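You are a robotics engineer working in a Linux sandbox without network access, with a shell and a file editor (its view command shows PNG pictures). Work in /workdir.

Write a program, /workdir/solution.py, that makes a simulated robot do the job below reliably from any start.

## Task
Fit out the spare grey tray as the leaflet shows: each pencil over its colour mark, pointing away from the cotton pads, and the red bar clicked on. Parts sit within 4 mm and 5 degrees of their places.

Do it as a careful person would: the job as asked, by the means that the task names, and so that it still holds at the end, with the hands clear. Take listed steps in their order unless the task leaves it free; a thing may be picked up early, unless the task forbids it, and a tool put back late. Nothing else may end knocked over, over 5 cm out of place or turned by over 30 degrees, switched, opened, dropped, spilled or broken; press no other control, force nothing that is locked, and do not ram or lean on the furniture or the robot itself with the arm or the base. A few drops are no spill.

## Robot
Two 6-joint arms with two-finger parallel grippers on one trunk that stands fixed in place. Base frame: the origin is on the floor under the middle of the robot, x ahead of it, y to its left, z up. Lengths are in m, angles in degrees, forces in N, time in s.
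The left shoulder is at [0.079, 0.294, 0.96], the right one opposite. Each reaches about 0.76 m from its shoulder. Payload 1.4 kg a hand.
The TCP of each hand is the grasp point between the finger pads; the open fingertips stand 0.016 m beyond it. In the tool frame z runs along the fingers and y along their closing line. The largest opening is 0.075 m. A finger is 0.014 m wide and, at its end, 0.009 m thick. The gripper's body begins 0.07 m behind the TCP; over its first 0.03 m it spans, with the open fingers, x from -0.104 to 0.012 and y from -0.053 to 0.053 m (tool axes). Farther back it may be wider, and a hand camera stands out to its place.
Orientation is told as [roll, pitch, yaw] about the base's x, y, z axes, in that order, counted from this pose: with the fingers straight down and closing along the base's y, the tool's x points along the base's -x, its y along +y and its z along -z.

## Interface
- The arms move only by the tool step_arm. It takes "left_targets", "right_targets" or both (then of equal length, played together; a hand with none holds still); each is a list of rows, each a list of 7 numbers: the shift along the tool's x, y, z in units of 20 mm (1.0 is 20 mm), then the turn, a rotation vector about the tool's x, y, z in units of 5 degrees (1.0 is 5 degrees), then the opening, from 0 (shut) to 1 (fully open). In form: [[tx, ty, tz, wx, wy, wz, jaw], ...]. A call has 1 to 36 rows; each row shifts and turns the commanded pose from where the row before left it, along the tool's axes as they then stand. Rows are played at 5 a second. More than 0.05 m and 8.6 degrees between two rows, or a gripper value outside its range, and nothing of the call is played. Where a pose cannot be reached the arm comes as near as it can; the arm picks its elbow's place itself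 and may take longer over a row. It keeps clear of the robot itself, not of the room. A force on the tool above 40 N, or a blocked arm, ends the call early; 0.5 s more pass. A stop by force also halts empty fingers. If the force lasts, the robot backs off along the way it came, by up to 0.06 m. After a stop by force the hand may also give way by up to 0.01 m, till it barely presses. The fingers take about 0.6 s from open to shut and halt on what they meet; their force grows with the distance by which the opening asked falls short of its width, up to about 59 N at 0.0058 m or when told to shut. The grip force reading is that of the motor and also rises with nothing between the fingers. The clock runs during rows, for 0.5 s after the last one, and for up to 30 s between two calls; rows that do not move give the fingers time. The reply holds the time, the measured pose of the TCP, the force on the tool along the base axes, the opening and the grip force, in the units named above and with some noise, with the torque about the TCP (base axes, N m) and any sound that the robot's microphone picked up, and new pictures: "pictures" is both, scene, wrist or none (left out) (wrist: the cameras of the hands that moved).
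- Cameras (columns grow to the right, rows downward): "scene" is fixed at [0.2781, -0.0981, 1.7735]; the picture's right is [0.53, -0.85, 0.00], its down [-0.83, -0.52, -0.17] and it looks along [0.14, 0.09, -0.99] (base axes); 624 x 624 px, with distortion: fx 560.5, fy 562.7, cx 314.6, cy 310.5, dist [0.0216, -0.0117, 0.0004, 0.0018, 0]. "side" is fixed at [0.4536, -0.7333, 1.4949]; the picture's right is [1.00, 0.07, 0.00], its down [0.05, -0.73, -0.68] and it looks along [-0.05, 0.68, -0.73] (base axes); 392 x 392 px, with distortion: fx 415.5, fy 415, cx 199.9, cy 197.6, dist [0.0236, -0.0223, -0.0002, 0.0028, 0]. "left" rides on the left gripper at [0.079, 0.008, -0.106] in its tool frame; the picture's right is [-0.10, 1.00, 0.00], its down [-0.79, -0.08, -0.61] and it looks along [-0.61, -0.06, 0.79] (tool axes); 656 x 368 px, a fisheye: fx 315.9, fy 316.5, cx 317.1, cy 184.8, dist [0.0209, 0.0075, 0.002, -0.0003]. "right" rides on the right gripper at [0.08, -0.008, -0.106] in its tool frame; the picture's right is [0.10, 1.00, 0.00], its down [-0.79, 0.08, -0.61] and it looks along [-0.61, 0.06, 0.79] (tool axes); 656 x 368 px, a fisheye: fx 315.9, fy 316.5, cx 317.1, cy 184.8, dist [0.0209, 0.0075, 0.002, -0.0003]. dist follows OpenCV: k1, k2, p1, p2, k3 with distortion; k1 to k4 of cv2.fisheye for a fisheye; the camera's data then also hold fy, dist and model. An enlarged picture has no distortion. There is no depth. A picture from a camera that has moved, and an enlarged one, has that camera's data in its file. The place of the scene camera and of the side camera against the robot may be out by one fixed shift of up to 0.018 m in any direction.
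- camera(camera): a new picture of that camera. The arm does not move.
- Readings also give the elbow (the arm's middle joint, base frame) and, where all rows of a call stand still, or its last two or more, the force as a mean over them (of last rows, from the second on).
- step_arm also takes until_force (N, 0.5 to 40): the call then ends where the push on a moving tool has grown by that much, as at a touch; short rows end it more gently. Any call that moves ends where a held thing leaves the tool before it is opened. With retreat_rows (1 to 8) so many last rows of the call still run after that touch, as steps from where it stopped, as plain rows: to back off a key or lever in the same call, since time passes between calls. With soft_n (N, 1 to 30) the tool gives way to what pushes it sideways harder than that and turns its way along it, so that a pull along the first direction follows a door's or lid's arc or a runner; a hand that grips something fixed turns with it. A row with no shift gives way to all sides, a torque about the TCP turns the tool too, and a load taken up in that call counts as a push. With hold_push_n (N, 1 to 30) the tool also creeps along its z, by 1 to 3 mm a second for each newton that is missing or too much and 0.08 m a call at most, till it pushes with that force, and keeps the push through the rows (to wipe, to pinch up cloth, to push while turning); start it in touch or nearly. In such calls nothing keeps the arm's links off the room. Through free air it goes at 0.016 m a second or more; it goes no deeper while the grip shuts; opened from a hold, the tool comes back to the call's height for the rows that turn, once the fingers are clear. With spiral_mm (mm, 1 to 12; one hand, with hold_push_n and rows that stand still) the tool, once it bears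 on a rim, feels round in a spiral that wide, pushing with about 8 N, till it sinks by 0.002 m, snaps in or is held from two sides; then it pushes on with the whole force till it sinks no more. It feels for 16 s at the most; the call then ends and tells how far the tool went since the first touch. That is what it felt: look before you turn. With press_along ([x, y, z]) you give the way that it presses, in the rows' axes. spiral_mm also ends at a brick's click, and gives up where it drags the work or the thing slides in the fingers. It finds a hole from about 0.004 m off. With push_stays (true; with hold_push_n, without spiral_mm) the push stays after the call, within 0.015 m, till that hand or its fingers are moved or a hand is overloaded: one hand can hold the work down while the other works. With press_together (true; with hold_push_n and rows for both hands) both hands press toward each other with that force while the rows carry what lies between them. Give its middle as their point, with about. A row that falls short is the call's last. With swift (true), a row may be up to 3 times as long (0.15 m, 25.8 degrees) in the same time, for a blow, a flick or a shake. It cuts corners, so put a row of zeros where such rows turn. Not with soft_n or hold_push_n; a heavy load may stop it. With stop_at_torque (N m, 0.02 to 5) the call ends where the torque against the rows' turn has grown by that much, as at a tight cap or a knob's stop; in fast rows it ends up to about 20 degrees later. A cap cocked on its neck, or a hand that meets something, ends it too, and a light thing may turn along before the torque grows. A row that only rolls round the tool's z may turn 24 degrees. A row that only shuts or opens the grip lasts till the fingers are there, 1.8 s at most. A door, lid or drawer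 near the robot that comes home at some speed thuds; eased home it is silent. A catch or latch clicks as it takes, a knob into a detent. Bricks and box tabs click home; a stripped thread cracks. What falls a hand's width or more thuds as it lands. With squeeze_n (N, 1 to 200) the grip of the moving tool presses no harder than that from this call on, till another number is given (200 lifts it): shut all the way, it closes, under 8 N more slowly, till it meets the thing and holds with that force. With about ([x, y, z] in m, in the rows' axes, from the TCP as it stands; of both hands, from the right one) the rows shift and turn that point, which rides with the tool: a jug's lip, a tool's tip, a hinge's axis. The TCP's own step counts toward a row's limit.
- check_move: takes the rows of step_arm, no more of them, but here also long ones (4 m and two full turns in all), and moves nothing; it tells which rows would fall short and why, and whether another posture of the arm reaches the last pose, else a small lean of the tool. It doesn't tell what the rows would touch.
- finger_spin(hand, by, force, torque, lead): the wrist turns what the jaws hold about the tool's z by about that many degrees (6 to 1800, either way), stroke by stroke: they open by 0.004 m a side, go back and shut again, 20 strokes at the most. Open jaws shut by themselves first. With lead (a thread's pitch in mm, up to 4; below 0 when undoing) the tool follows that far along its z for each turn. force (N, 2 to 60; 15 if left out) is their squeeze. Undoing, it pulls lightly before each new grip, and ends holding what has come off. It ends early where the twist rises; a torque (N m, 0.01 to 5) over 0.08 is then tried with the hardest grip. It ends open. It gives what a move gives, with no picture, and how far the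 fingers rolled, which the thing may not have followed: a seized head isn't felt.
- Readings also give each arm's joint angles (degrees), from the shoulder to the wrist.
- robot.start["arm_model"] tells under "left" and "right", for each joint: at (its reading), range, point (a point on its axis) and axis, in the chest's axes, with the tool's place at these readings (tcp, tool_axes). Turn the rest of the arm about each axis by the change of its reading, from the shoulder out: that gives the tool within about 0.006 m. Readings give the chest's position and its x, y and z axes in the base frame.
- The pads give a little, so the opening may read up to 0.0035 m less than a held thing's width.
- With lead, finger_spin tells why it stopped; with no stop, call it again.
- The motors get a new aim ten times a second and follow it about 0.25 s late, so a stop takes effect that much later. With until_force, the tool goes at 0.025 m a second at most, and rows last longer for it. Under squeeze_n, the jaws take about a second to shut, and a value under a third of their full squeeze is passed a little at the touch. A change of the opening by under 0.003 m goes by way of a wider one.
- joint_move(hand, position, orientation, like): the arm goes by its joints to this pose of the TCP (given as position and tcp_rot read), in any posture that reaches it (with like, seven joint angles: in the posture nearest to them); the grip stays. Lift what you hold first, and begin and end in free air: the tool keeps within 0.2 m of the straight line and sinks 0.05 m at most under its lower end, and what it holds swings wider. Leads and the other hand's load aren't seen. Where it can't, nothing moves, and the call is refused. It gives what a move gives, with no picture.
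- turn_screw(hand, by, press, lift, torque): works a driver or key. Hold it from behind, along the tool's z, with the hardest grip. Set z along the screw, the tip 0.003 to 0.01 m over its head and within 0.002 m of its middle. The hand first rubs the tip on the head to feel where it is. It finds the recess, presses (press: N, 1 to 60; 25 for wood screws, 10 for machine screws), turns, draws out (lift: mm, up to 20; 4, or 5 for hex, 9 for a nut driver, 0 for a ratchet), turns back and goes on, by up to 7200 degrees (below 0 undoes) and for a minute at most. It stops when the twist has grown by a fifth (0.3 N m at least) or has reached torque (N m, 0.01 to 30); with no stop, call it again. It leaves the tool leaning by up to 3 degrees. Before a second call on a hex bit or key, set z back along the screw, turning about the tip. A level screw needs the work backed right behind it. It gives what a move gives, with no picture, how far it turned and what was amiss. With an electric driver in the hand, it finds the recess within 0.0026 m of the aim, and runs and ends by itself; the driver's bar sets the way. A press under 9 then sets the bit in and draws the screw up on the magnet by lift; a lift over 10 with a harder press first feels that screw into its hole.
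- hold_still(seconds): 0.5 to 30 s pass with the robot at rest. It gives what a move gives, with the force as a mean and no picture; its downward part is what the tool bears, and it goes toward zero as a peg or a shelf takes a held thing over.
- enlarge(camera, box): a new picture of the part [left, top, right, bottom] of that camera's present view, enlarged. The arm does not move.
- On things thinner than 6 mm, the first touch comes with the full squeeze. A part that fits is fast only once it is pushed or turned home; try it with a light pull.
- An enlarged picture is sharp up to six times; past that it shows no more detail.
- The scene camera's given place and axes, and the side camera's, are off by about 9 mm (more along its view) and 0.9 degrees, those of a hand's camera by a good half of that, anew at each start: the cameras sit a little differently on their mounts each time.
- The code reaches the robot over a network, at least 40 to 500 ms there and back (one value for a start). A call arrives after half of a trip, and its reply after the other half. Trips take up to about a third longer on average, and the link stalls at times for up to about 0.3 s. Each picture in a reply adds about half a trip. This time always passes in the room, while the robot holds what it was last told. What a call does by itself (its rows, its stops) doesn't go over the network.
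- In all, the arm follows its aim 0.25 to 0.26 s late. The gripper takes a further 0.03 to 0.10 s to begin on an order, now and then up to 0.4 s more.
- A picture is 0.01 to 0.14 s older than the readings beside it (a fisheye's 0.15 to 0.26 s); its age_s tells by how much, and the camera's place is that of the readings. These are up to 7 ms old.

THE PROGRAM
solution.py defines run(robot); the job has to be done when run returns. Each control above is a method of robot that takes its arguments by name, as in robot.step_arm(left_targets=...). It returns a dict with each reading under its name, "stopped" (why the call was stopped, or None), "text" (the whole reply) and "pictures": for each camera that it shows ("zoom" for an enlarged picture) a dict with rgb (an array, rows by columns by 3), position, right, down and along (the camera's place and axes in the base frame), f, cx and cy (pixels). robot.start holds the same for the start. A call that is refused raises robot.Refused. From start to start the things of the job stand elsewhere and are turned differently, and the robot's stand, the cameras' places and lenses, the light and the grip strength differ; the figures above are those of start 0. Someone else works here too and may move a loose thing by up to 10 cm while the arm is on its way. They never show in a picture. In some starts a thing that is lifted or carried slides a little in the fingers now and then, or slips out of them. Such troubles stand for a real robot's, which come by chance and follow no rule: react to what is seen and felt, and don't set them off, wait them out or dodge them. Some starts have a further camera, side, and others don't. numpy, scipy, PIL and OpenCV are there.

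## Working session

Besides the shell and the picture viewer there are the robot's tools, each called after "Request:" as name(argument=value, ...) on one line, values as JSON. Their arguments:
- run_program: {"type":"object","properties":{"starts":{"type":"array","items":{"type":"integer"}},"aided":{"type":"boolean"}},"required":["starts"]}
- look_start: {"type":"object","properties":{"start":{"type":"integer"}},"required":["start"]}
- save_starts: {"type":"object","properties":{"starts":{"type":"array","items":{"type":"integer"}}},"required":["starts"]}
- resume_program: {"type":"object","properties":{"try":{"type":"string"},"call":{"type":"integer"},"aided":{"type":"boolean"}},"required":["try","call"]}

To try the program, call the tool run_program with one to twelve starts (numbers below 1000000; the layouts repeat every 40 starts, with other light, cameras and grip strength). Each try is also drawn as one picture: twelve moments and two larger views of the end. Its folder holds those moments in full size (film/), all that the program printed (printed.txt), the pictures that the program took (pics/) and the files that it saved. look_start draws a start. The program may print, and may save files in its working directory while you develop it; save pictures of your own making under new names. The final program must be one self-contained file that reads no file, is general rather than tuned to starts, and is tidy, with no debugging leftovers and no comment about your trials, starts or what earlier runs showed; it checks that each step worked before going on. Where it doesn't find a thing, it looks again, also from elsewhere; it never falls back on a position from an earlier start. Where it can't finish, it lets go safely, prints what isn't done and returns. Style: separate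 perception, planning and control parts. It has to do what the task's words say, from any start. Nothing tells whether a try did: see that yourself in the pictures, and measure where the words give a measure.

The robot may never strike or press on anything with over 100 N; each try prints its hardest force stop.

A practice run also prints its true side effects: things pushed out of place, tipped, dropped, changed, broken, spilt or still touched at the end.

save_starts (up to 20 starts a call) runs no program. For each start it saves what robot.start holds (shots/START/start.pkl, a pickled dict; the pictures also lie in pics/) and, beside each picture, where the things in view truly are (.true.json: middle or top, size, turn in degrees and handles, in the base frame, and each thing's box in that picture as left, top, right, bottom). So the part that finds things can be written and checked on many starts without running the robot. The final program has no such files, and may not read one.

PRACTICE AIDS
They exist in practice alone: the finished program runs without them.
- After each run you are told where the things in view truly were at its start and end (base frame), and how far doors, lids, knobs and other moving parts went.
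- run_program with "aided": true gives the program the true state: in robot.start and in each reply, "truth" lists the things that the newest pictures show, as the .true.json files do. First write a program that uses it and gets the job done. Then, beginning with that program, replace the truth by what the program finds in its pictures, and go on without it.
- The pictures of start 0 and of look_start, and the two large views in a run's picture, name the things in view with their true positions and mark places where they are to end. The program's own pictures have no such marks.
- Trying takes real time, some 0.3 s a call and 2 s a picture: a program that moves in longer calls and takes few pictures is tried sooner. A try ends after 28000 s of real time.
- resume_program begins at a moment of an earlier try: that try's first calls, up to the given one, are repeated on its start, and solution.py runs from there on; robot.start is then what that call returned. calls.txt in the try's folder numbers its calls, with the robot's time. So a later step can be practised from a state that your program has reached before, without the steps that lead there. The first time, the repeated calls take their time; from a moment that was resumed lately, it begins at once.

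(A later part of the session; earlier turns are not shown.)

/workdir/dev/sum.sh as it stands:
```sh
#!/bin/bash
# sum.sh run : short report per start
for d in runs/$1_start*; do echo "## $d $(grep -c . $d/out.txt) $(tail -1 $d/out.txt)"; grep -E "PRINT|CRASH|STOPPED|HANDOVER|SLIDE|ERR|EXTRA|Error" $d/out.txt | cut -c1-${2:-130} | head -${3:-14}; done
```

Request:
run_program(starts=[8,12,14,20,21,23,24,25,26,27,28,29], aided=true)

```text
start 8: the program ran to its end; ended at 1300 s after 427 calls; force stops 0; side effects: none; picture: runs/032_start8/film.png
truly, at the start (base frame, m): tray divider middle [0.431, 0.125, 0.761], turned -90.0 degrees; pencil rest middle [0.546, 0.046, 0.749], turned -161.0 degrees; pencil rest middle [0.492, -0.168, 0.757], turned 8.0 degrees; carmine studio pencil middle [0.322, 0.28, 0.767], turned -90.0 degrees; tangerine studio pencil middle [0.436, 0.28, 0.767], turned 90.0 degrees; lemon studio pencil middle [0.208, 0.28, 0.767], turned -90.0 degrees; leaf studio pencil middle [0.398, 0.28, 0.767], turned -90.0 degrees; turquoise studio pencil middle [0.284, 0.28, 0.767], turned 90.0 degrees; cobalt studio pencil middle [0.474, 0.28, 0.767], turned -90.0 degrees; plum studio pencil middle [0.246, 0.28, 0.767], turned -90.0 degrees; blush studio pencil middle [0.36, 0.28, 0.767], turned -90.0 degrees; banded cotton pad bundle middle [0.195, -0.308, 0.759], turned -91.0 degrees; pink block eraser middle [0.268, -0.347, 0.747], turned -74.0 degrees; green block eraser middle [0.446, -0.115, 0.755], turned -22.0 degrees; clip bar middle [0.416, -0.28, 0.757], turned -21.0 degrees; pencil project board middle [0.341, 0.04, 0.754], turned -90.0 degrees
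truly, at the end (base frame, m): tray divider middle [0.256, 0.044, 0.765], turned -90.0 degrees; pencil rest middle [0.257, -0.1, 0.761], turned -90.0 degrees; pencil rest middle [0.257, 0.001, 0.761], turned 90.0 degrees; carmine studio pencil middle [0.203, -0.053, 0.768], turned -90.0 degrees; tangerine studio pencil middle [0.218, -0.053, 0.768], turned -90.0 degrees; lemon studio pencil middle [0.234, -0.052, 0.768], turned -90.0 degrees; leaf studio pencil middle [0.249, -0.052, 0.768], turned -90.0 degrees; turquoise studio pencil middle [0.265, -0.053, 0.768], turned -90.0 degrees; cobalt studio pencil middle [0.28, -0.053, 0.768], turned -90.0 degrees; plum studio pencil middle [0.296, -0.052, 0.768], turned -90.0 degrees; blush studio pencil middle [0.311, -0.051, 0.768], turned -90.0 degrees; banded cotton pad bundle middle [0.187, -0.309, 0.759], turned -91.0 degrees; pink block eraser middle [0.268, -0.347, 0.747], turned -74.0 degrees; green block eraser middle [0.446, -0.115, 0.755], turned -22.0 degrees; clip bar middle [0.416, -0.28, 0.757], turned -21.0 degrees

start 12: the program ran to its end; ended at 1132 s after 498 calls; force stops 0; side effects: none; picture: runs/032_start12/film.png
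truly, at the start (base frame, m): tray divider middle [0.531, 0.075, 0.761], turned -90.0 degrees; pencil rest middle [0.627, -0.02, 0.755], turned -87.0 degrees; pencil rest middle [0.479, -0.084, 0.757], turned 12.0 degrees; carmine studio pencil middle [0.422, 0.23, 0.767], turned -90.0 degrees; tangerine studio pencil middle [0.536, 0.23, 0.767], turned 90.0 degrees; lemon studio pencil middle [0.308, 0.23, 0.767], turned -90.0 degrees; leaf studio pencil middle [0.498, 0.23, 0.767], turned -90.0 degrees; turquoise studio pencil middle [0.384, 0.23, 0.767], turned 90.0 degrees; cobalt studio pencil middle [0.574, 0.23, 0.767], turned -90.0 degrees; plum studio pencil middle [0.346, 0.23, 0.767], turned -90.0 degrees; blush studio pencil middle [0.46, 0.23, 0.767], turned -90.0 degrees; banded cotton pad bundle middle [0.559, -0.247, 0.76], turned -105.0 degrees; pink block eraser middle [0.623, -0.114, 0.753], turned -155.0 degrees; green block eraser middle [0.544, -0.132, 0.755], turned 164.0 degrees; clip bar middle [0.483, -0.265, 0.759], turned 2.0 degrees; pencil project board middle [0.441, -0.01, 0.754], turned -90.0 degrees
truly, at the end (base frame, m): tray divider middle [0.359, -0.005, 0.765], turned -90.0 degrees; pencil rest middle [0.358, -0.15, 0.761], turned -90.0 degrees; pencil rest middle [0.359, -0.05, 0.761], turned -90.0 degrees; carmine studio pencil middle [0.304, -0.102, 0.768], turned -90.0 degrees; tangerine studio pencil middle [0.32, -0.103, 0.768], turned -90.0 degrees; lemon studio pencil middle [0.335, -0.102, 0.768], turned -90.0 degrees; leaf studio pencil middle [0.351, -0.103, 0.768], turned -90.0 degrees; turquoise studio pencil middle [0.366, -0.103, 0.768], turned -90.0 degrees; cobalt studio pencil middle [0.382, -0.102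, 0.768], turned -90.0 degrees; plum studio pencil middle [0.397, -0.103, 0.768], turned -90.0 degrees; blush studio pencil middle [0.413, -0.103, 0.768], turned -90.0 degrees; banded cotton pad bundle middle [0.385, 0.052, 0.764], turned 91.0 degrees; pink block eraser middle [0.325, 0.074, 0.759], turned -91.0 degrees; green block eraser middle [0.323, 0.032, 0.759], turned 90.0 degrees; clip bar middle [0.358, -0.1, 0.782], turned -90.0 degrees

start 14: the program ran to its end; ended at 1229 s after 455 calls; force stops 7, the hardest at 40 N; side effects: pt eraser pink is still touched; picture: runs/032_start14/film.png
truly, at the start (base frame, m): tray divider middle [0.431, 0.075, 0.761], turned -90.0 degrees; pencil rest middle [0.45, 0.033, 0.757], turned 80.0 degrees; pencil rest middle [0.406, -0.152, 0.757], turned -17.0 degrees; carmine studio pencil middle [0.322, 0.23, 0.767], turned -90.0 degrees; tangerine studio pencil middle [0.436, 0.23, 0.767], turned 90.0 degrees; lemon studio pencil middle [0.208, 0.23, 0.767], turned -90.0 degrees; leaf studio pencil middle [0.398, 0.23, 0.767], turned -90.0 degrees; turquoise studio pencil middle [0.284, 0.23, 0.767], turned 90.0 degrees; cobalt studio pencil middle [0.474, 0.23, 0.767], turned -90.0 degrees; plum studio pencil middle [0.246, 0.23, 0.767], turned -90.0 degrees; blush studio pencil middle [0.36, 0.23, 0.767], turned -90.0 degrees; banded cotton pad bundle middle [0.299, -0.389, 0.757], turned -37.0 degrees; pink block eraser middle [0.288, -0.242, 0.755], turned -14.0 degrees; green block eraser middle [0.305, -0.306, 0.755], turned -84.0 degrees; clip bar middle [0.541, -0.153, 0.747], turned -1.0 degrees; pencil project board middle [0.341, -0.01, 0.754], turned -90.0 degrees
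truly, at the end (base frame, m): tray divider middle [0.272, -0.013, 0.765], turned -91.0 degrees; pencil rest middle [0.271, -0.057, 0.761], turned -91.0 degrees; pencil rest middle [0.269, -0.158, 0.761], turned -91.0 degrees; carmine studio pencil middle [0.216, -0.106, 0.768], turned -91.0 degrees; tangerine studio pencil middle [0.231, -0.11, 0.768], turned -91.0 degrees; lemon studio pencil middle [0.247, -0.108, 0.768], turned -91.0 degrees; leaf studio pencil middle [0.262, -0.109, 0.768], turned -91.0 degrees; turquoise studio pencil middle [0.278, -0.111, 0.768], turned -91.0 degrees; cobalt studio pencil middle [0.293, -0.111, 0.768], turned -91.0 degrees; plum studio pencil middle [0.309, -0.111, 0.768], turned -91.0 degrees; blush studio pencil middle [0.324, -0.114, 0.768], turned -91.0 degrees; banded cotton pad bundle middle [0.301, 0.039, 0.764], turned 89.0 degrees; pink block eraser middle [0.5, -0.108, 0.757], turned 155.0 degrees; green block eraser middle [0.239, 0.025, 0.759], turned -91.0 degrees; clip bar middle [0.541, -0.153, 0.747], turned -1.0 degrees; pencil project board middle [0.356, -0.018, 0.754], turned -91.0 degrees

start 20: the program ran to its end; ended at 955 s after 384 calls; force stops 0; side effects: none; picture: runs/032_start20/film.png
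truly, at the start (base frame, m): tray divider middle [0.531, 0.025, 0.761], turned -90.0 degrees; pencil rest middle [0.593, -0.063, 0.757], turned -72.0 degrees; pencil rest middle [0.621, -0.154, 0.756], turned 84.0 degrees; carmine studio pencil middle [0.422, 0.18, 0.767], turned -90.0 degrees; tangerine studio pencil middle [0.536, 0.18, 0.767], turned 90.0 degrees; lemon studio pencil middle [0.308, 0.18, 0.767], turned -90.0 degrees; leaf studio pencil middle [0.498, 0.18, 0.767], turned -90.0 degrees; turquoise studio pencil middle [0.384, 0.18, 0.767], turned 90.0 degrees; cobalt studio pencil middle [0.574, 0.18, 0.767], turned -90.0 degrees; plum studio pencil middle [0.346, 0.18, 0.767], turned -90.0 degrees; blush studio pencil middle [0.46, 0.18, 0.767], turned -90.0 degrees; banded cotton pad bundle middle [0.472, -0.418, 0.758], turned -95.0 degrees; pink block eraser middle [0.361, -0.33, 0.755], turned -36.0 degrees; green block eraser middle [0.588, -0.262, 0.755], turned 34.0 degrees; clip bar middle [0.529, -0.185, 0.759], turned -90.0 degrees; spare grey tray middle [0.356, -0.095, 0.763], turned -90.0 degrees
truly, at the end (base frame, m): tray divider middle [0.357, -0.056, 0.765], turned -90.0 degrees; pencil rest middle [0.358, -0.2, 0.761], turned -90.0 degrees; pencil rest middle [0.357, -0.1, 0.761], turned 90.0 degrees; carmine studio pencil middle [0.303, -0.154, 0.768], turned -90.0 degrees; tangerine studio pencil middle [0.319, -0.152, 0.768], turned -90.0 degrees; lemon studio pencil middle [0.334, -0.153, 0.768], turned -90.0 degrees; leaf studio pencil middle [0.35, -0.151, 0.768], turned -90.0 degrees; turquoise studio pencil middle [0.365, -0.153, 0.768], turned -90.0 degrees; cobalt studio pencil middle [0.381, -0.15, 0.768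], turned -90.0 degrees; plum studio pencil middle [0.396, -0.153, 0.768], turned -90.0 degrees; blush studio pencil middle [0.412, -0.152, 0.768], turned -90.0 degrees; banded cotton pad bundle middle [0.384, 0.0, 0.764], turned -90.0 degrees; pink block eraser middle [0.322, 0.025, 0.759], turned -90.0 degrees; green block eraser middle [0.32, -0.019, 0.759], turned 90.0 degrees; clip bar middle [0.357, -0.15, 0.782], turned -90.0 degrees

start 21: the program ran to its end; ended at 1257 s after 462 calls; force stops 0; side effects: none; picture: runs/032_start21/film.png
truly, at the start (base frame, m): tray divider middle [0.481, 0.075, 0.761], turned -90.0 degrees; pencil rest middle [0.58, 0.005, 0.755], turned -103.0 degrees; pencil rest middle [0.588, 0.185, 0.743], turned -13.0 degrees; carmine studio pencil middle [0.372, 0.23, 0.767], turned -90.0 degrees; tangerine studio pencil middle [0.486, 0.23, 0.767], turned 90.0 degrees; lemon studio pencil middle [0.258, 0.23, 0.767], turned -90.0 degrees; leaf studio pencil middle [0.448, 0.23, 0.767], turned -90.0 degrees; turquoise studio pencil middle [0.334, 0.23, 0.767], turned 90.0 degrees; cobalt studio pencil middle [0.524, 0.23, 0.767], turned -90.0 degrees; plum studio pencil middle [0.296, 0.23, 0.767], turned -90.0 degrees; blush studio pencil middle [0.41, 0.23, 0.767], turned -90.0 degrees; banded cotton pad bundle middle [0.281, -0.285, 0.76], turned -86.0 degrees; pink block eraser middle [0.447, -0.396, 0.747], turned -99.0 degrees; green block eraser middle [0.277, -0.4, 0.747], turned 106.0 degrees; clip bar middle [0.576, -0.09, 0.756], turned -40.0 degrees; spare grey tray middle [0.306, -0.045, 0.763], turned -90.0 degrees
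truly, at the end (base frame, m): tray divider middle [0.304, -0.007, 0.765], turned -90.0 degrees; pencil rest middle [0.305, -0.051, 0.761], turned 90.0 degrees; pencil rest middle [0.305, -0.151, 0.761], turned 90.0 degrees; carmine studio pencil middle [0.251, -0.103, 0.768], turned -90.0 degrees; tangerine studio pencil middle [0.266, -0.104, 0.768], turned -90.0 degrees; lemon studio pencil middle [0.282, -0.105, 0.768], turned -90.0 degrees; leaf studio pencil middle [0.297, -0.103, 0.768], turned -90.0 degrees; turquoise studio pencil middle [0.313, -0.102, 0.768], turned -90.0 degrees; cobalt studio pencil middle [0.328, -0.104, 0.768], turned -90.0 degrees; plum studio pencil middle [0.344, -0.103, 0.768], turned -90.0 degrees; blush studio pencil middle [0.359, -0.104, 0.768], turned -90.0 degrees; banded cotton pad bundle middle [0.332, 0.049, 0.764], turned -90.0 degrees; pink block eraser middle [0.27, 0.075, 0.759], turned -90.0 degrees; green block eraser middle [0.27, 0.031, 0.759], turned 91.0 degrees; clip bar middle [0.305, -0.101, 0.782], turned 90.0 degrees

start 23: the program ran to its end; ended at 1117 s after 458 calls; force stops 0; side effects: none; picture: runs/032_start23/film.png
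truly, at the start (base frame, m): tray divider middle [0.581, 0.075, 0.761], turned -90.0 degrees; pencil rest middle [0.685, 0.021, 0.755], turned 99.0 degrees; pencil rest middle [0.302, 0.02, 0.749], turned -5.0 degrees; carmine studio pencil middle [0.472, 0.23, 0.767], turned -90.0 degrees; tangerine studio pencil middle [0.586, 0.23, 0.767], turned 90.0 degrees; lemon studio pencil middle [0.358, 0.23, 0.767], turned -90.0 degrees; leaf studio pencil middle [0.548, 0.23, 0.767], turned -90.0 degrees; turquoise studio pencil middle [0.434, 0.23, 0.767], turned 90.0 degrees; cobalt studio pencil middle [0.624, 0.23, 0.767], turned -90.0 degrees; plum studio pencil middle [0.396, 0.23, 0.767], turned -90.0 degrees; blush studio pencil middle [0.51, 0.23, 0.767], turned -90.0 degrees; banded cotton pad bundle middle [0.41, -0.373, 0.758], turned 26.0 degrees; pink block eraser middle [0.626, -0.117, 0.755], turned 14.0 degrees; green block eraser middle [0.577, -0.262, 0.755], turned -4.0 degrees; clip bar middle [0.626, -0.209, 0.758], turned 93.0 degrees; spare grey tray middle [0.406, -0.045, 0.763], turned -90.0 degrees
truly, at the end (base frame, m): tray divider middle [0.407, -0.006, 0.765], turned -90.0 degrees; pencil rest middle [0.408, -0.15, 0.761], turned 90.0 degrees; pencil rest middle [0.408, -0.05, 0.761], turned -90.0 degrees; carmine studio pencil middle [0.353, -0.104, 0.768], turned -90.0 degrees; tangerine studio pencil middle [0.369, -0.102, 0.768], turned -90.0 degrees; lemon studio pencil middle [0.384, -0.1, 0.768], turned -90.0 degrees; leaf studio pencil middle [0.4, -0.103, 0.768], turned -90.0 degrees; turquoise studio pencil middle [0.415, -0.105, 0.768], turned -90.0 degrees; cobalt studio pencil middle [0.431, -0.103, 0.768], turned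 -90.0 degrees; plum studio pencil middle [0.446, -0.103, 0.768], turned -90.0 degrees; blush studio pencil middle [0.462, -0.103, 0.768], turned -90.0 degrees; banded cotton pad bundle middle [0.434, 0.053, 0.764], turned 91.0 degrees; pink block eraser middle [0.371, 0.076, 0.759], turned -90.0 degrees; green block eraser middle [0.371, 0.032, 0.759], turned 90.0 degrees; clip bar middle [0.407, -0.1, 0.782], turned 90.0 degrees

start 24: the program ran to its end; ended at 955 s after 431 calls; force stops 0; side effects: none; picture: runs/032_start24/film.png
truly, at the start (base frame, m): tray divider middle [0.581, 0.075, 0.761], turned -90.0 degrees; pencil rest middle [0.625, -0.007, 0.757], turned 88.0 degrees; pencil rest middle [0.581, -0.209, 0.757], turned -94.0 degrees; carmine studio pencil middle [0.472, 0.23, 0.767], turned -90.0 degrees; tangerine studio pencil middle [0.586, 0.23, 0.767], turned 90.0 degrees; lemon studio pencil middle [0.358, 0.23, 0.767], turned -90.0 degrees; leaf studio pencil middle [0.548, 0.23, 0.767], turned -90.0 degrees; turquoise studio pencil middle [0.434, 0.23, 0.767], turned 90.0 degrees; cobalt studio pencil middle [0.624, 0.23, 0.767], turned -90.0 degrees; plum studio pencil middle [0.396, 0.23, 0.767], turned -90.0 degrees; blush studio pencil middle [0.51, 0.23, 0.767], turned -90.0 degrees; banded cotton pad bundle middle [0.344, -0.364, 0.758], turned 171.0 degrees; pink block eraser middle [0.64, -0.173, 0.755], turned 94.0 degrees; green block eraser middle [0.549, -0.109, 0.755], turned 167.0 degrees; clip bar middle [0.483, -0.366, 0.756], turned -75.0 degrees
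truly, at the end (base frame, m): tray divider middle [0.404, -0.008, 0.765], turned -90.0 degrees; pencil rest middle [0.405, -0.152, 0.761], turned 90.0 degrees; pencil rest middle [0.405, -0.052, 0.761], turned -90.0 degrees; carmine studio pencil middle [0.351, -0.104, 0.768], turned -90.0 degrees; tangerine studio pencil middle [0.367, -0.104, 0.768], turned -90.0 degrees; lemon studio pencil middle [0.382, -0.105, 0.768], turned -90.0 degrees; leaf studio pencil middle [0.397, -0.104, 0.768], turned -90.0 degrees; turquoise studio pencil middle [0.413, -0.104, 0.768], turned -90.0 degrees; cobalt studio pencil middle [0.429, -0.106, 0.768], turned -90.0 degrees; plum studio pencil middle [0.444, -0.104, 0.768], turned -90.0 degrees; blush studio pencil middle [0.459, -0.104, 0.768], turned -90.0 degrees; banded cotton pad bundle middle [0.431, 0.049, 0.764], turned -89.0 degrees; pink block eraser middle [0.37, 0.073, 0.759], turned 90.0 degrees; green block eraser middle [0.369, 0.029, 0.759], turned 90.0 degrees; clip bar middle [0.405, -0.102, 0.782], turned -90.0 degrees

start 25: the program ran to its end; ended at 433 s after 131 calls; force stops 0; side effects: none; picture: runs/032_start25/film.png
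truly, at the start (base frame, m): tray divider middle [0.581, 0.025, 0.761], turned -90.0 degrees; pencil rest middle [0.682, 0.157, 0.743], turned -17.0 degrees; pencil rest middle [0.699, -0.091, 0.749], turned -179.0 degrees; carmine studio pencil middle [0.472, 0.18, 0.767], turned -90.0 degrees; tangerine studio pencil middle [0.586, 0.18, 0.767], turned 90.0 degrees; lemon studio pencil middle [0.358, 0.18, 0.767], turned -90.0 degrees; leaf studio pencil middle [0.548, 0.18, 0.767], turned -90.0 degrees; turquoise studio pencil middle [0.434, 0.18, 0.767], turned 90.0 degrees; cobalt studio pencil middle [0.624, 0.18, 0.767], turned -90.0 degrees; plum studio pencil middle [0.396, 0.18, 0.767], turned -90.0 degrees; blush studio pencil middle [0.51, 0.18, 0.767], turned -90.0 degrees; banded cotton pad bundle middle [0.386, -0.298, 0.76], turned 175.0 degrees; pink block eraser middle [0.436, -0.369, 0.755], turned -157.0 degrees; green block eraser middle [0.587, -0.365, 0.755], turned 55.0 degrees; clip bar middle [0.617, -0.246, 0.758], turned 116.0 degrees; spare grey tray middle [0.406, -0.095, 0.763], turned -90.0 degrees
truly, at the end (base frame, m): tray divider middle [0.406, -0.057, 0.765], turned -90.0 degrees; pencil rest middle [0.682, 0.157, 0.743], turned -17.0 degrees; pencil rest middle [0.699, -0.091, 0.749], turned -179.0 degrees; carmine studio pencil middle [0.472, 0.18, 0.767], turned -90.0 degrees; tangerine studio pencil middle [0.586, 0.18, 0.767], turned 90.0 degrees; lemon studio pencil middle [0.358, 0.18, 0.767], turned -90.0 degrees; leaf studio pencil middle [0.548, 0.18, 0.767], turned -90.0 degrees; turquoise studio pencil middle [0.434, 0.18, 0.767], turned 90.0 degrees; cobalt studio pencil middle [0.624, 0.18, 0.767], turned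 -90.0 degrees; plum studio pencil middle [0.396, 0.18, 0.767], turned -90.0 degrees; blush studio pencil middle [0.51, 0.18, 0.767], turned -90.0 degrees; banded cotton pad bundle middle [0.386, -0.298, 0.76], turned 175.0 degrees; pink block eraser middle [0.436, -0.369, 0.755], turned -157.0 degrees; green block eraser middle [0.587, -0.365, 0.755], turned 55.0 degrees; clip bar middle [0.617, -0.246, 0.758], turned 116.0 degrees

start 26: the program ran to its end; ended at 999 s after 415 calls; force stops 0; side effects: none; picture: runs/032_start26/film.png
truly, at the start (base frame, m): tray divider middle [0.581, 0.025, 0.761], turned -90.0 degrees; pencil rest middle [0.696, -0.085, 0.749], turned 0.0 degrees; pencil rest middle [0.669, 0.044, 0.749], turned 178.0 degrees; carmine studio pencil middle [0.472, 0.18, 0.767], turned -90.0 degrees; tangerine studio pencil middle [0.586, 0.18, 0.767], turned 90.0 degrees; lemon studio pencil middle [0.358, 0.18, 0.767], turned -90.0 degrees; leaf studio pencil middle [0.548, 0.18, 0.767], turned -90.0 degrees; turquoise studio pencil middle [0.434, 0.18, 0.767], turned 90.0 degrees; cobalt studio pencil middle [0.624, 0.18, 0.767], turned -90.0 degrees; plum studio pencil middle [0.396, 0.18, 0.767], turned -90.0 degrees; blush studio pencil middle [0.51, 0.18, 0.767], turned -90.0 degrees; banded cotton pad bundle middle [0.356, -0.39, 0.76], turned 67.0 degrees; pink block eraser middle [0.563, -0.267, 0.755], turned -70.0 degrees; green block eraser middle [0.588, -0.34, 0.755], turned 100.0 degrees; clip bar middle [0.579, -0.185, 0.759], turned -90.0 degrees; spare grey tray middle [0.406, -0.095, 0.763], turned -90.0 degrees
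truly, at the end (base frame, m): tray divider middle [0.406, -0.056, 0.765], turned -90.0 degrees; pencil rest middle [0.406, -0.2, 0.761], turned 90.0 degrees; pencil rest middle [0.406, -0.1, 0.761], turned -90.0 degrees; carmine studio pencil middle [0.351, -0.154, 0.768], turned -90.0 degrees; tangerine studio pencil middle [0.367, -0.152, 0.768], turned -90.0 degrees; lemon studio pencil middle [0.382, -0.153, 0.768], turned -90.0 degrees; leaf studio pencil middle [0.398, -0.155, 0.768], turned -90.0 degrees; turquoise studio pencil middle [0.413, -0.152, 0.768], turned -90.0 degrees; cobalt studio pencil middle [0.429, -0.153, 0.768], turned -90.0 degrees; plum studio pencil middle [0.444, -0.154, 0.768], turned -90.0 degrees; blush studio pencil middle [0.46, -0.153, 0.768], turned -90.0 degrees; banded cotton pad bundle middle [0.433, 0.001, 0.764], turned 91.0 degrees; pink block eraser middle [0.371, 0.025, 0.759], turned -90.0 degrees; green block eraser middle [0.371, -0.02, 0.759], turned 90.0 degrees; clip bar middle [0.406, -0.149, 0.782], turned -90.0 degrees

start 27: the program ran to its end; ended at 1281 s after 507 calls; force stops 0; side effects: none; picture: runs/032_start27/film.png
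truly, at the start (base frame, m): tray divider middle [0.581, 0.175, 0.761], turned -90.0 degrees; pencil rest middle [0.581, 0.11, 0.757], turned -90.0 degrees; pencil rest middle [0.706, 0.193, 0.753], turned 41.0 degrees; carmine studio pencil middle [0.472, 0.33, 0.767], turned -90.0 degrees; tangerine studio pencil middle [0.586, 0.33, 0.767], turned 90.0 degrees; lemon studio pencil middle [0.358, 0.33, 0.767], turned -90.0 degrees; leaf studio pencil middle [0.548, 0.33, 0.767], turned -90.0 degrees; turquoise studio pencil middle [0.434, 0.33, 0.767], turned 90.0 degrees; cobalt studio pencil middle [0.624, 0.33, 0.767], turned -90.0 degrees; plum studio pencil middle [0.396, 0.33, 0.767], turned -90.0 degrees; blush studio pencil middle [0.51, 0.33, 0.767], turned -90.0 degrees; banded cotton pad bundle middle [0.364, -0.245, 0.76], turned 179.0 degrees; pink block eraser middle [0.453, -0.262, 0.753], turned 12.0 degrees; green block eraser middle [0.551, -0.195, 0.755], turned -125.0 degrees; clip bar middle [0.566, 0.008, 0.759], turned -117.0 degrees; spare grey tray middle [0.406, 0.055, 0.763], turned -90.0 degrees
truly, at the end (base frame, m): tray divider middle [0.407, 0.095, 0.765], turned -90.0 degrees; pencil rest middle [0.408, 0.051, 0.761], turned -90.0 degrees; pencil rest middle [0.408, -0.05, 0.761], turned 90.0 degrees; carmine studio pencil middle [0.354, -0.002, 0.768], turned -90.0 degrees; tangerine studio pencil middle [0.369, -0.002, 0.768], turned -90.0 degrees; lemon studio pencil middle [0.385, -0.001, 0.768], turned -90.0 degrees; leaf studio pencil middle [0.4, -0.002, 0.768], turned -90.0 degrees; turquoise studio pencil middle [0.416, -0.002, 0.768], turned -90.0 degrees; cobalt studio pencil middle [0.431, -0.002, 0.768],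 turned -90.0 degrees; plum studio pencil middle [0.447, -0.003, 0.768], turned -90.0 degrees; blush studio pencil middle [0.462, -0.002, 0.768], turned -90.0 degrees; banded cotton pad bundle middle [0.435, 0.152, 0.764], turned -90.0 degrees; pink block eraser middle [0.374, 0.176, 0.759], turned 90.0 degrees; green block eraser middle [0.373, 0.133, 0.759], turned -90.0 degrees; clip bar middle [0.407, 0.0, 0.782], turned -90.0 degrees

start 28: the program ran to its end; ended at 970 s after 412 calls; force stops 0; side effects: none; picture: runs/032_start28/film.png
truly, at the start (base frame, m): tray divider middle [0.581, 0.175, 0.761], turned -90.0 degrees; pencil rest middle [0.645, 0.11, 0.757], turned -90.0 degrees; pencil rest middle [0.457, -0.186, 0.757], turned 151.0 degrees; carmine studio pencil middle [0.472, 0.33, 0.767], turned -90.0 degrees; tangerine studio pencil middle [0.586, 0.33, 0.767], turned 90.0 degrees; lemon studio pencil middle [0.358, 0.33, 0.767], turned -90.0 degrees; leaf studio pencil middle [0.548, 0.33, 0.767], turned -90.0 degrees; turquoise studio pencil middle [0.434, 0.33, 0.767], turned 90.0 degrees; cobalt studio pencil middle [0.624, 0.33, 0.767], turned -90.0 degrees; plum studio pencil middle [0.396, 0.33, 0.767], turned -90.0 degrees; blush studio pencil middle [0.51, 0.33, 0.767], turned -90.0 degrees; banded cotton pad bundle middle [0.575, -0.145, 0.76], turned -143.0 degrees; pink block eraser middle [0.374, -0.276, 0.752], turned 161.0 degrees; green block eraser middle [0.536, -0.267, 0.753], turned 160.0 degrees; clip bar middle [0.569, -0.05, 0.759], turned -70.0 degrees; spare grey tray middle [0.406, 0.055, 0.763], turned -90.0 degrees
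truly, at the end (base frame, m): tray divider middle [0.406, 0.095, 0.765], turned -90.0 degrees; pencil rest middle [0.405, -0.049, 0.761], turned -90.0 degrees; pencil rest middle [0.406, 0.05, 0.761], turned 90.0 degrees; carmine studio pencil middle [0.351, -0.002, 0.768], turned -90.0 degrees; tangerine studio pencil middle [0.367, -0.003, 0.768], turned -90.0 degrees; lemon studio pencil middle [0.382, -0.003, 0.768], turned -90.0 degrees; leaf studio pencil middle [0.398, -0.003, 0.768], turned -90.0 degrees; turquoise studio pencil middle [0.413, -0.003, 0.768], turned -90.0 degrees; cobalt studio pencil middle [0.429, -0.003, 0.768], turned -90.0 degrees; plum studio pencil middle [0.444, -0.002, 0.768], turned -90.0 degrees; blush studio pencil middle [0.46, -0.003, 0.768], turned -90.0 degrees; banded cotton pad bundle middle [0.432, 0.155, 0.764], turned 90.0 degrees; pink block eraser middle [0.371, 0.176, 0.759], turned 90.0 degrees; green block eraser middle [0.371, 0.133, 0.759], turned 91.0 degrees; clip bar middle [0.406, 0.0, 0.782], turned -90.0 degrees

start 29: the program ran to its end; ended at 1061 s after 437 calls; force stops 0; side effects: none; picture: runs/032_start29/film.png
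truly, at the start (base frame, m): tray divider middle [0.581, 0.075, 0.761], turned -90.0 degrees; pencil rest middle [0.707, 0.06, 0.749], turned -160.0 degrees; pencil rest middle [0.652, -0.199, 0.757], turned -1.0 degrees; carmine studio pencil middle [0.472, 0.23, 0.767], turned -90.0 degrees; tangerine studio pencil middle [0.586, 0.23, 0.767], turned 90.0 degrees; lemon studio pencil middle [0.358, 0.23, 0.767], turned -90.0 degrees; leaf studio pencil middle [0.548, 0.23, 0.767], turned -90.0 degrees; turquoise studio pencil middle [0.434, 0.23, 0.767], turned 90.0 degrees; cobalt studio pencil middle [0.624, 0.23, 0.767], turned -90.0 degrees; plum studio pencil middle [0.396, 0.23, 0.767], turned -90.0 degrees; blush studio pencil middle [0.51, 0.23, 0.767], turned -90.0 degrees; banded cotton pad bundle middle [0.344, -0.315, 0.76], turned -11.0 degrees; pink block eraser middle [0.535, -0.303, 0.755], turned 3.0 degrees; green block eraser middle [0.625, -0.013, 0.755], turned -35.0 degrees; clip bar middle [0.541, -0.156, 0.759], turned -166.0 degrees; spare grey tray middle [0.406, -0.045, 0.763], turned -90.0 degrees
truly, at the end (base frame, m): tray divider middle [0.406, -0.006, 0.765], turned -90.0 degrees; pencil rest middle [0.406, -0.15, 0.761], turned 90.0 degrees; pencil rest middle [0.406, -0.05, 0.761], turned 90.0 degrees; carmine studio pencil middle [0.352, -0.105, 0.768], turned -90.0 degrees; tangerine studio pencil middle [0.367, -0.102, 0.768], turned -90.0 degrees; lemon studio pencil middle [0.383, -0.103, 0.768], turned -90.0 degrees; leaf studio pencil middle [0.398, -0.102, 0.768], turned -90.0 degrees; turquoise studio pencil middle [0.414, -0.104, 0.768], turned -90.0 degrees; cobalt studio pencil middle [0.429, -0.103, 0.768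], turned -90.0 degrees; plum studio pencil middle [0.445, -0.103, 0.768], turned -90.0 degrees; blush studio pencil middle [0.46, -0.103, 0.768], turned -90.0 degrees; banded cotton pad bundle middle [0.433, 0.051, 0.764], turned 89.0 degrees; pink block eraser middle [0.37, 0.077, 0.759], turned -90.0 degrees; green block eraser middle [0.373, 0.032, 0.759], turned -89.0 degrees; clip bar middle [0.406, -0.1, 0.782], turned -90.0 degrees
```

```bash
cd /workdir; dev/sum.sh 032 150 22
```

```text
## runs/032_start12 493 [498 1132] END r1931
[47 122] PRINT divider: the fingers have not shut on it
[71 170] PRINT divider: the fingers have not shut on it
[96 218] PRINT divider: the fingers have not shut on it
[121 267] PRINT divider: the fingers have not shut on it
[163 344] PRINT divider: it does not sit in its place
[427 954] PRINT pink eraser: the fingers have not shut on it
[487 1104] EXTRA [('heard', 'snap')]
[498 1132] PRINT Not done: divider
## runs/032_start14 469 [455 1229] END r2268
[31 101] PRINT right camera: the board does not show where it should
[330 842] PRINT red pencil: it cannot be brought to its place as it is held
[439 1193] PRINT pink eraser: it does not keep still in the hand
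[440 1197] STOPPED stopped in row 9 (right hand): the arm was blocked; the commanded pose is now the measured one
[440 1197] EXTRA [('stops so far', 1), ('stopped in row 9 (right hand)', 'the arm was blocked; the commanded pose is now the measured one')]
[441 1198] EXTRA [('stops so far', 1)]
[441 1198] PRINT pink eraser: stopped in row 9 (right hand): the arm was blocked; the commanded pose is now the measured one
[442 1201] STOPPED stopped in row 14 (right hand): the force on the tool passed its limit at 40 N (the readings are from after the stop); the commande
[442 1201] EXTRA [('stops so far', '2, the hardest at 40 N'), ('stopped in row 14 (right hand)', 'the force on the tool passed its limit at 40 N (the 
[443 1202] EXTRA [('stops so far', '2, the hardest at 40 N')]
[443 1202] PRINT pink eraser: stopped in row 14 (right hand): the force on the tool passed its limit at 40 N (the readings are from after the stop); t
[444 1205] STOPPED stopped in row 12 (right hand): the force on the tool passed its limit at 40 N (the readings are from after the stop); the commande
[444 1205] EXTRA [('stops so far', '3, the hardest at 40 N'), ('stopped in row 12 (right hand)', 'the force on the tool passed its limit at 40 N (the 
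[445 1206] EXTRA [('stops so far', '3, the hardest at 40 N')]
[445 1206] PRINT pink eraser: stopped in row 12 (right hand): the force on the tool passed its limit at 40 N (the readings are from after the stop); t
[446 1209] STOPPED stopped in row 13 (right hand): the force on the tool passed its limit at 40 N (the readings are from after the stop); the commande
[446 1209] EXTRA [('stops so far', '4, the hardest at 40 N'), ('stopped in row 13 (right hand)', 'the force on the tool passed its limit at 40 N (the 
[447 1210] EXTRA [('stops so far', '4, the hardest at 40 N')]
[447 1210] PRINT pink eraser: stopped in row 13 (right hand): the force on the tool passed its limit at 40 N (the readings are from after the stop); t
[448 1214] STOPPED stopped in row 20 (right hand): the force on the tool passed its limit at 40 N (the readings are from after the stop); the commande
[448 1214] EXTRA [('stops so far', '5, the hardest at 40 N'), ('stopped in row 20 (right hand)', 'the force on the tool passed its limit at 40 N (the 
[449 1215] EXTRA [('stops so far', '5, the hardest at 40 N')]
## runs/032_start20 394 [384 955] END r1605
[373 927] EXTRA [('heard', 'snap')]
[384 955] PRINT The tray is fitted out.
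## runs/032_start21 465 [462 1257] END r2222
[60 163] PRINT divider: it does not sit in its place
[121 396] PRINT second pencil rest: the fingers have met something
[148 503]   HANDOVER (118.7 46.1 96.0 42.7 -15.5 -37.9) r tip(-31.0 0.0 -5.7) z(0.0 0.0 -10.0) w6.0
[451 1226] EXTRA [('heard', 'snap')]
[462 1257] PRINT The tray is fitted out.
## runs/032_start23 475 [458 1116] END r1925
[179 438] PRINT blue pencil: it does not sit in its place
[390 956] PRINT pink eraser: it does not go down into its pocket
[447 1086] EXTRA [('heard', 'snap')]
[458 1116] PRINT The tray is fitted out.
## runs/032_start24 444 [431 955] END r1739
[62 150] PRINT divider: it does not sit in its place
[175 404] STOPPED stopped in row 1 (left hand): the held thing left the tool; the commanded pose is now the measured one
[175 404] EXTRA [('stopped in row 1 (left hand)', 'the held thing left the tool; the commanded pose is now the measured one')]
[176 405] PRINT purple pencil: stopped in row 1 (left hand): the held thing left the tool; the commanded pose is now the measured one
[420 928] EXTRA [('heard', 'snap')]
[431 955] PRINT The tray is fitted out.
## runs/032_start25 102 [131 433] END r931
[59 150] PRINT first pencil rest: no hand can take it where it lies
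[73 205] PRINT first pencil rest: no hand can take it where it lies
[87 255] PRINT first pencil rest: no hand can take it where it lies
[101 310] PRINT first pencil rest: no hand can take it where it lies
[115 359] PRINT first pencil rest: no hand can take it where it lies
[129 407] PRINT first pencil rest: no hand can take it where it lies
[129 407] PRINT Given up at: first pencil rest
[131 433] PRINT Not done: first pencil rest, second pencil rest, pink pencil, purple pencil, blue pencil, turquoise pencil, green pencil, yellow penci
## runs/032_start26 426 [415 999] END r1743
[47 128] PRINT divider: the fingers have not shut on it
[404 973] EXTRA [('heard', 'snap')]
[415 999] PRINT The tray is fitted out.
## runs/032_start27 506 [507 1281] END r2160
[44 141] PRINT divider: the fingers have not shut on it
[69 196] PRINT divider: the fingers have not shut on it
[170 438] PRINT second pencil rest: it does not go down its slots
[397 981] PRINT cotton pads: it does not sit in its place
[496 1251] EXTRA [('heard', 'snap')]
[507 1281] PRINT The tray is fitted out.
## runs/032_start28 427 [412 970] END r1692
[295 679] PRINT cotton pads: it does not sit in its place
[401 941] EXTRA [('heard', 'snap')]
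[412 970] PRINT The tray is fitted out.
## runs/032_start29 442 [437 1061] END r1876
[121 334] PRINT second pencil rest: it does not go down its slots
[426 1032] EXTRA [('heard', 'snap')]
[437 1061] PRINT The tray is fitted out.
## runs/032_start8 406 [427 1300] END r2360
[278 726] PRINT cotton pads: the fingers have not shut on it
[307 857] EXTRA [('right hand out of reach, approached as far as the arm can', "row 3 (row 3: the arm would meet the robot's body; short by 0.005 m an
[308 858] PRINT cotton pads: the right arm falls short
[333 937] EXTRA [('right hand out of reach, approached as far as the arm can', "row 4 (row 4: the arm would meet the robot's body; short by 0.008 m an
[334 938] PRINT cotton pads: the right arm falls short
[363 1062] EXTRA [('right hand out of reach, approached as far as the arm can', "row 3 (row 3: the arm would meet the robot's body; short by 0.006 m a
[364 1063] PRINT cotton pads: the right arm falls short
[389 1152] EXTRA [('right hand out of reach, approached as far as the arm can', "row 4 (row 4: the arm would meet the robot's body; short by 0.007 m a
[390 1153] PRINT cotton pads: the right arm falls short
[423 1278] PRINT cotton pads: it does not keep still
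[423 1278] PRINT Given up at: cotton pads
[427 1300] PRINT Not done: cotton pads, green eraser, pink eraser, red bar
```

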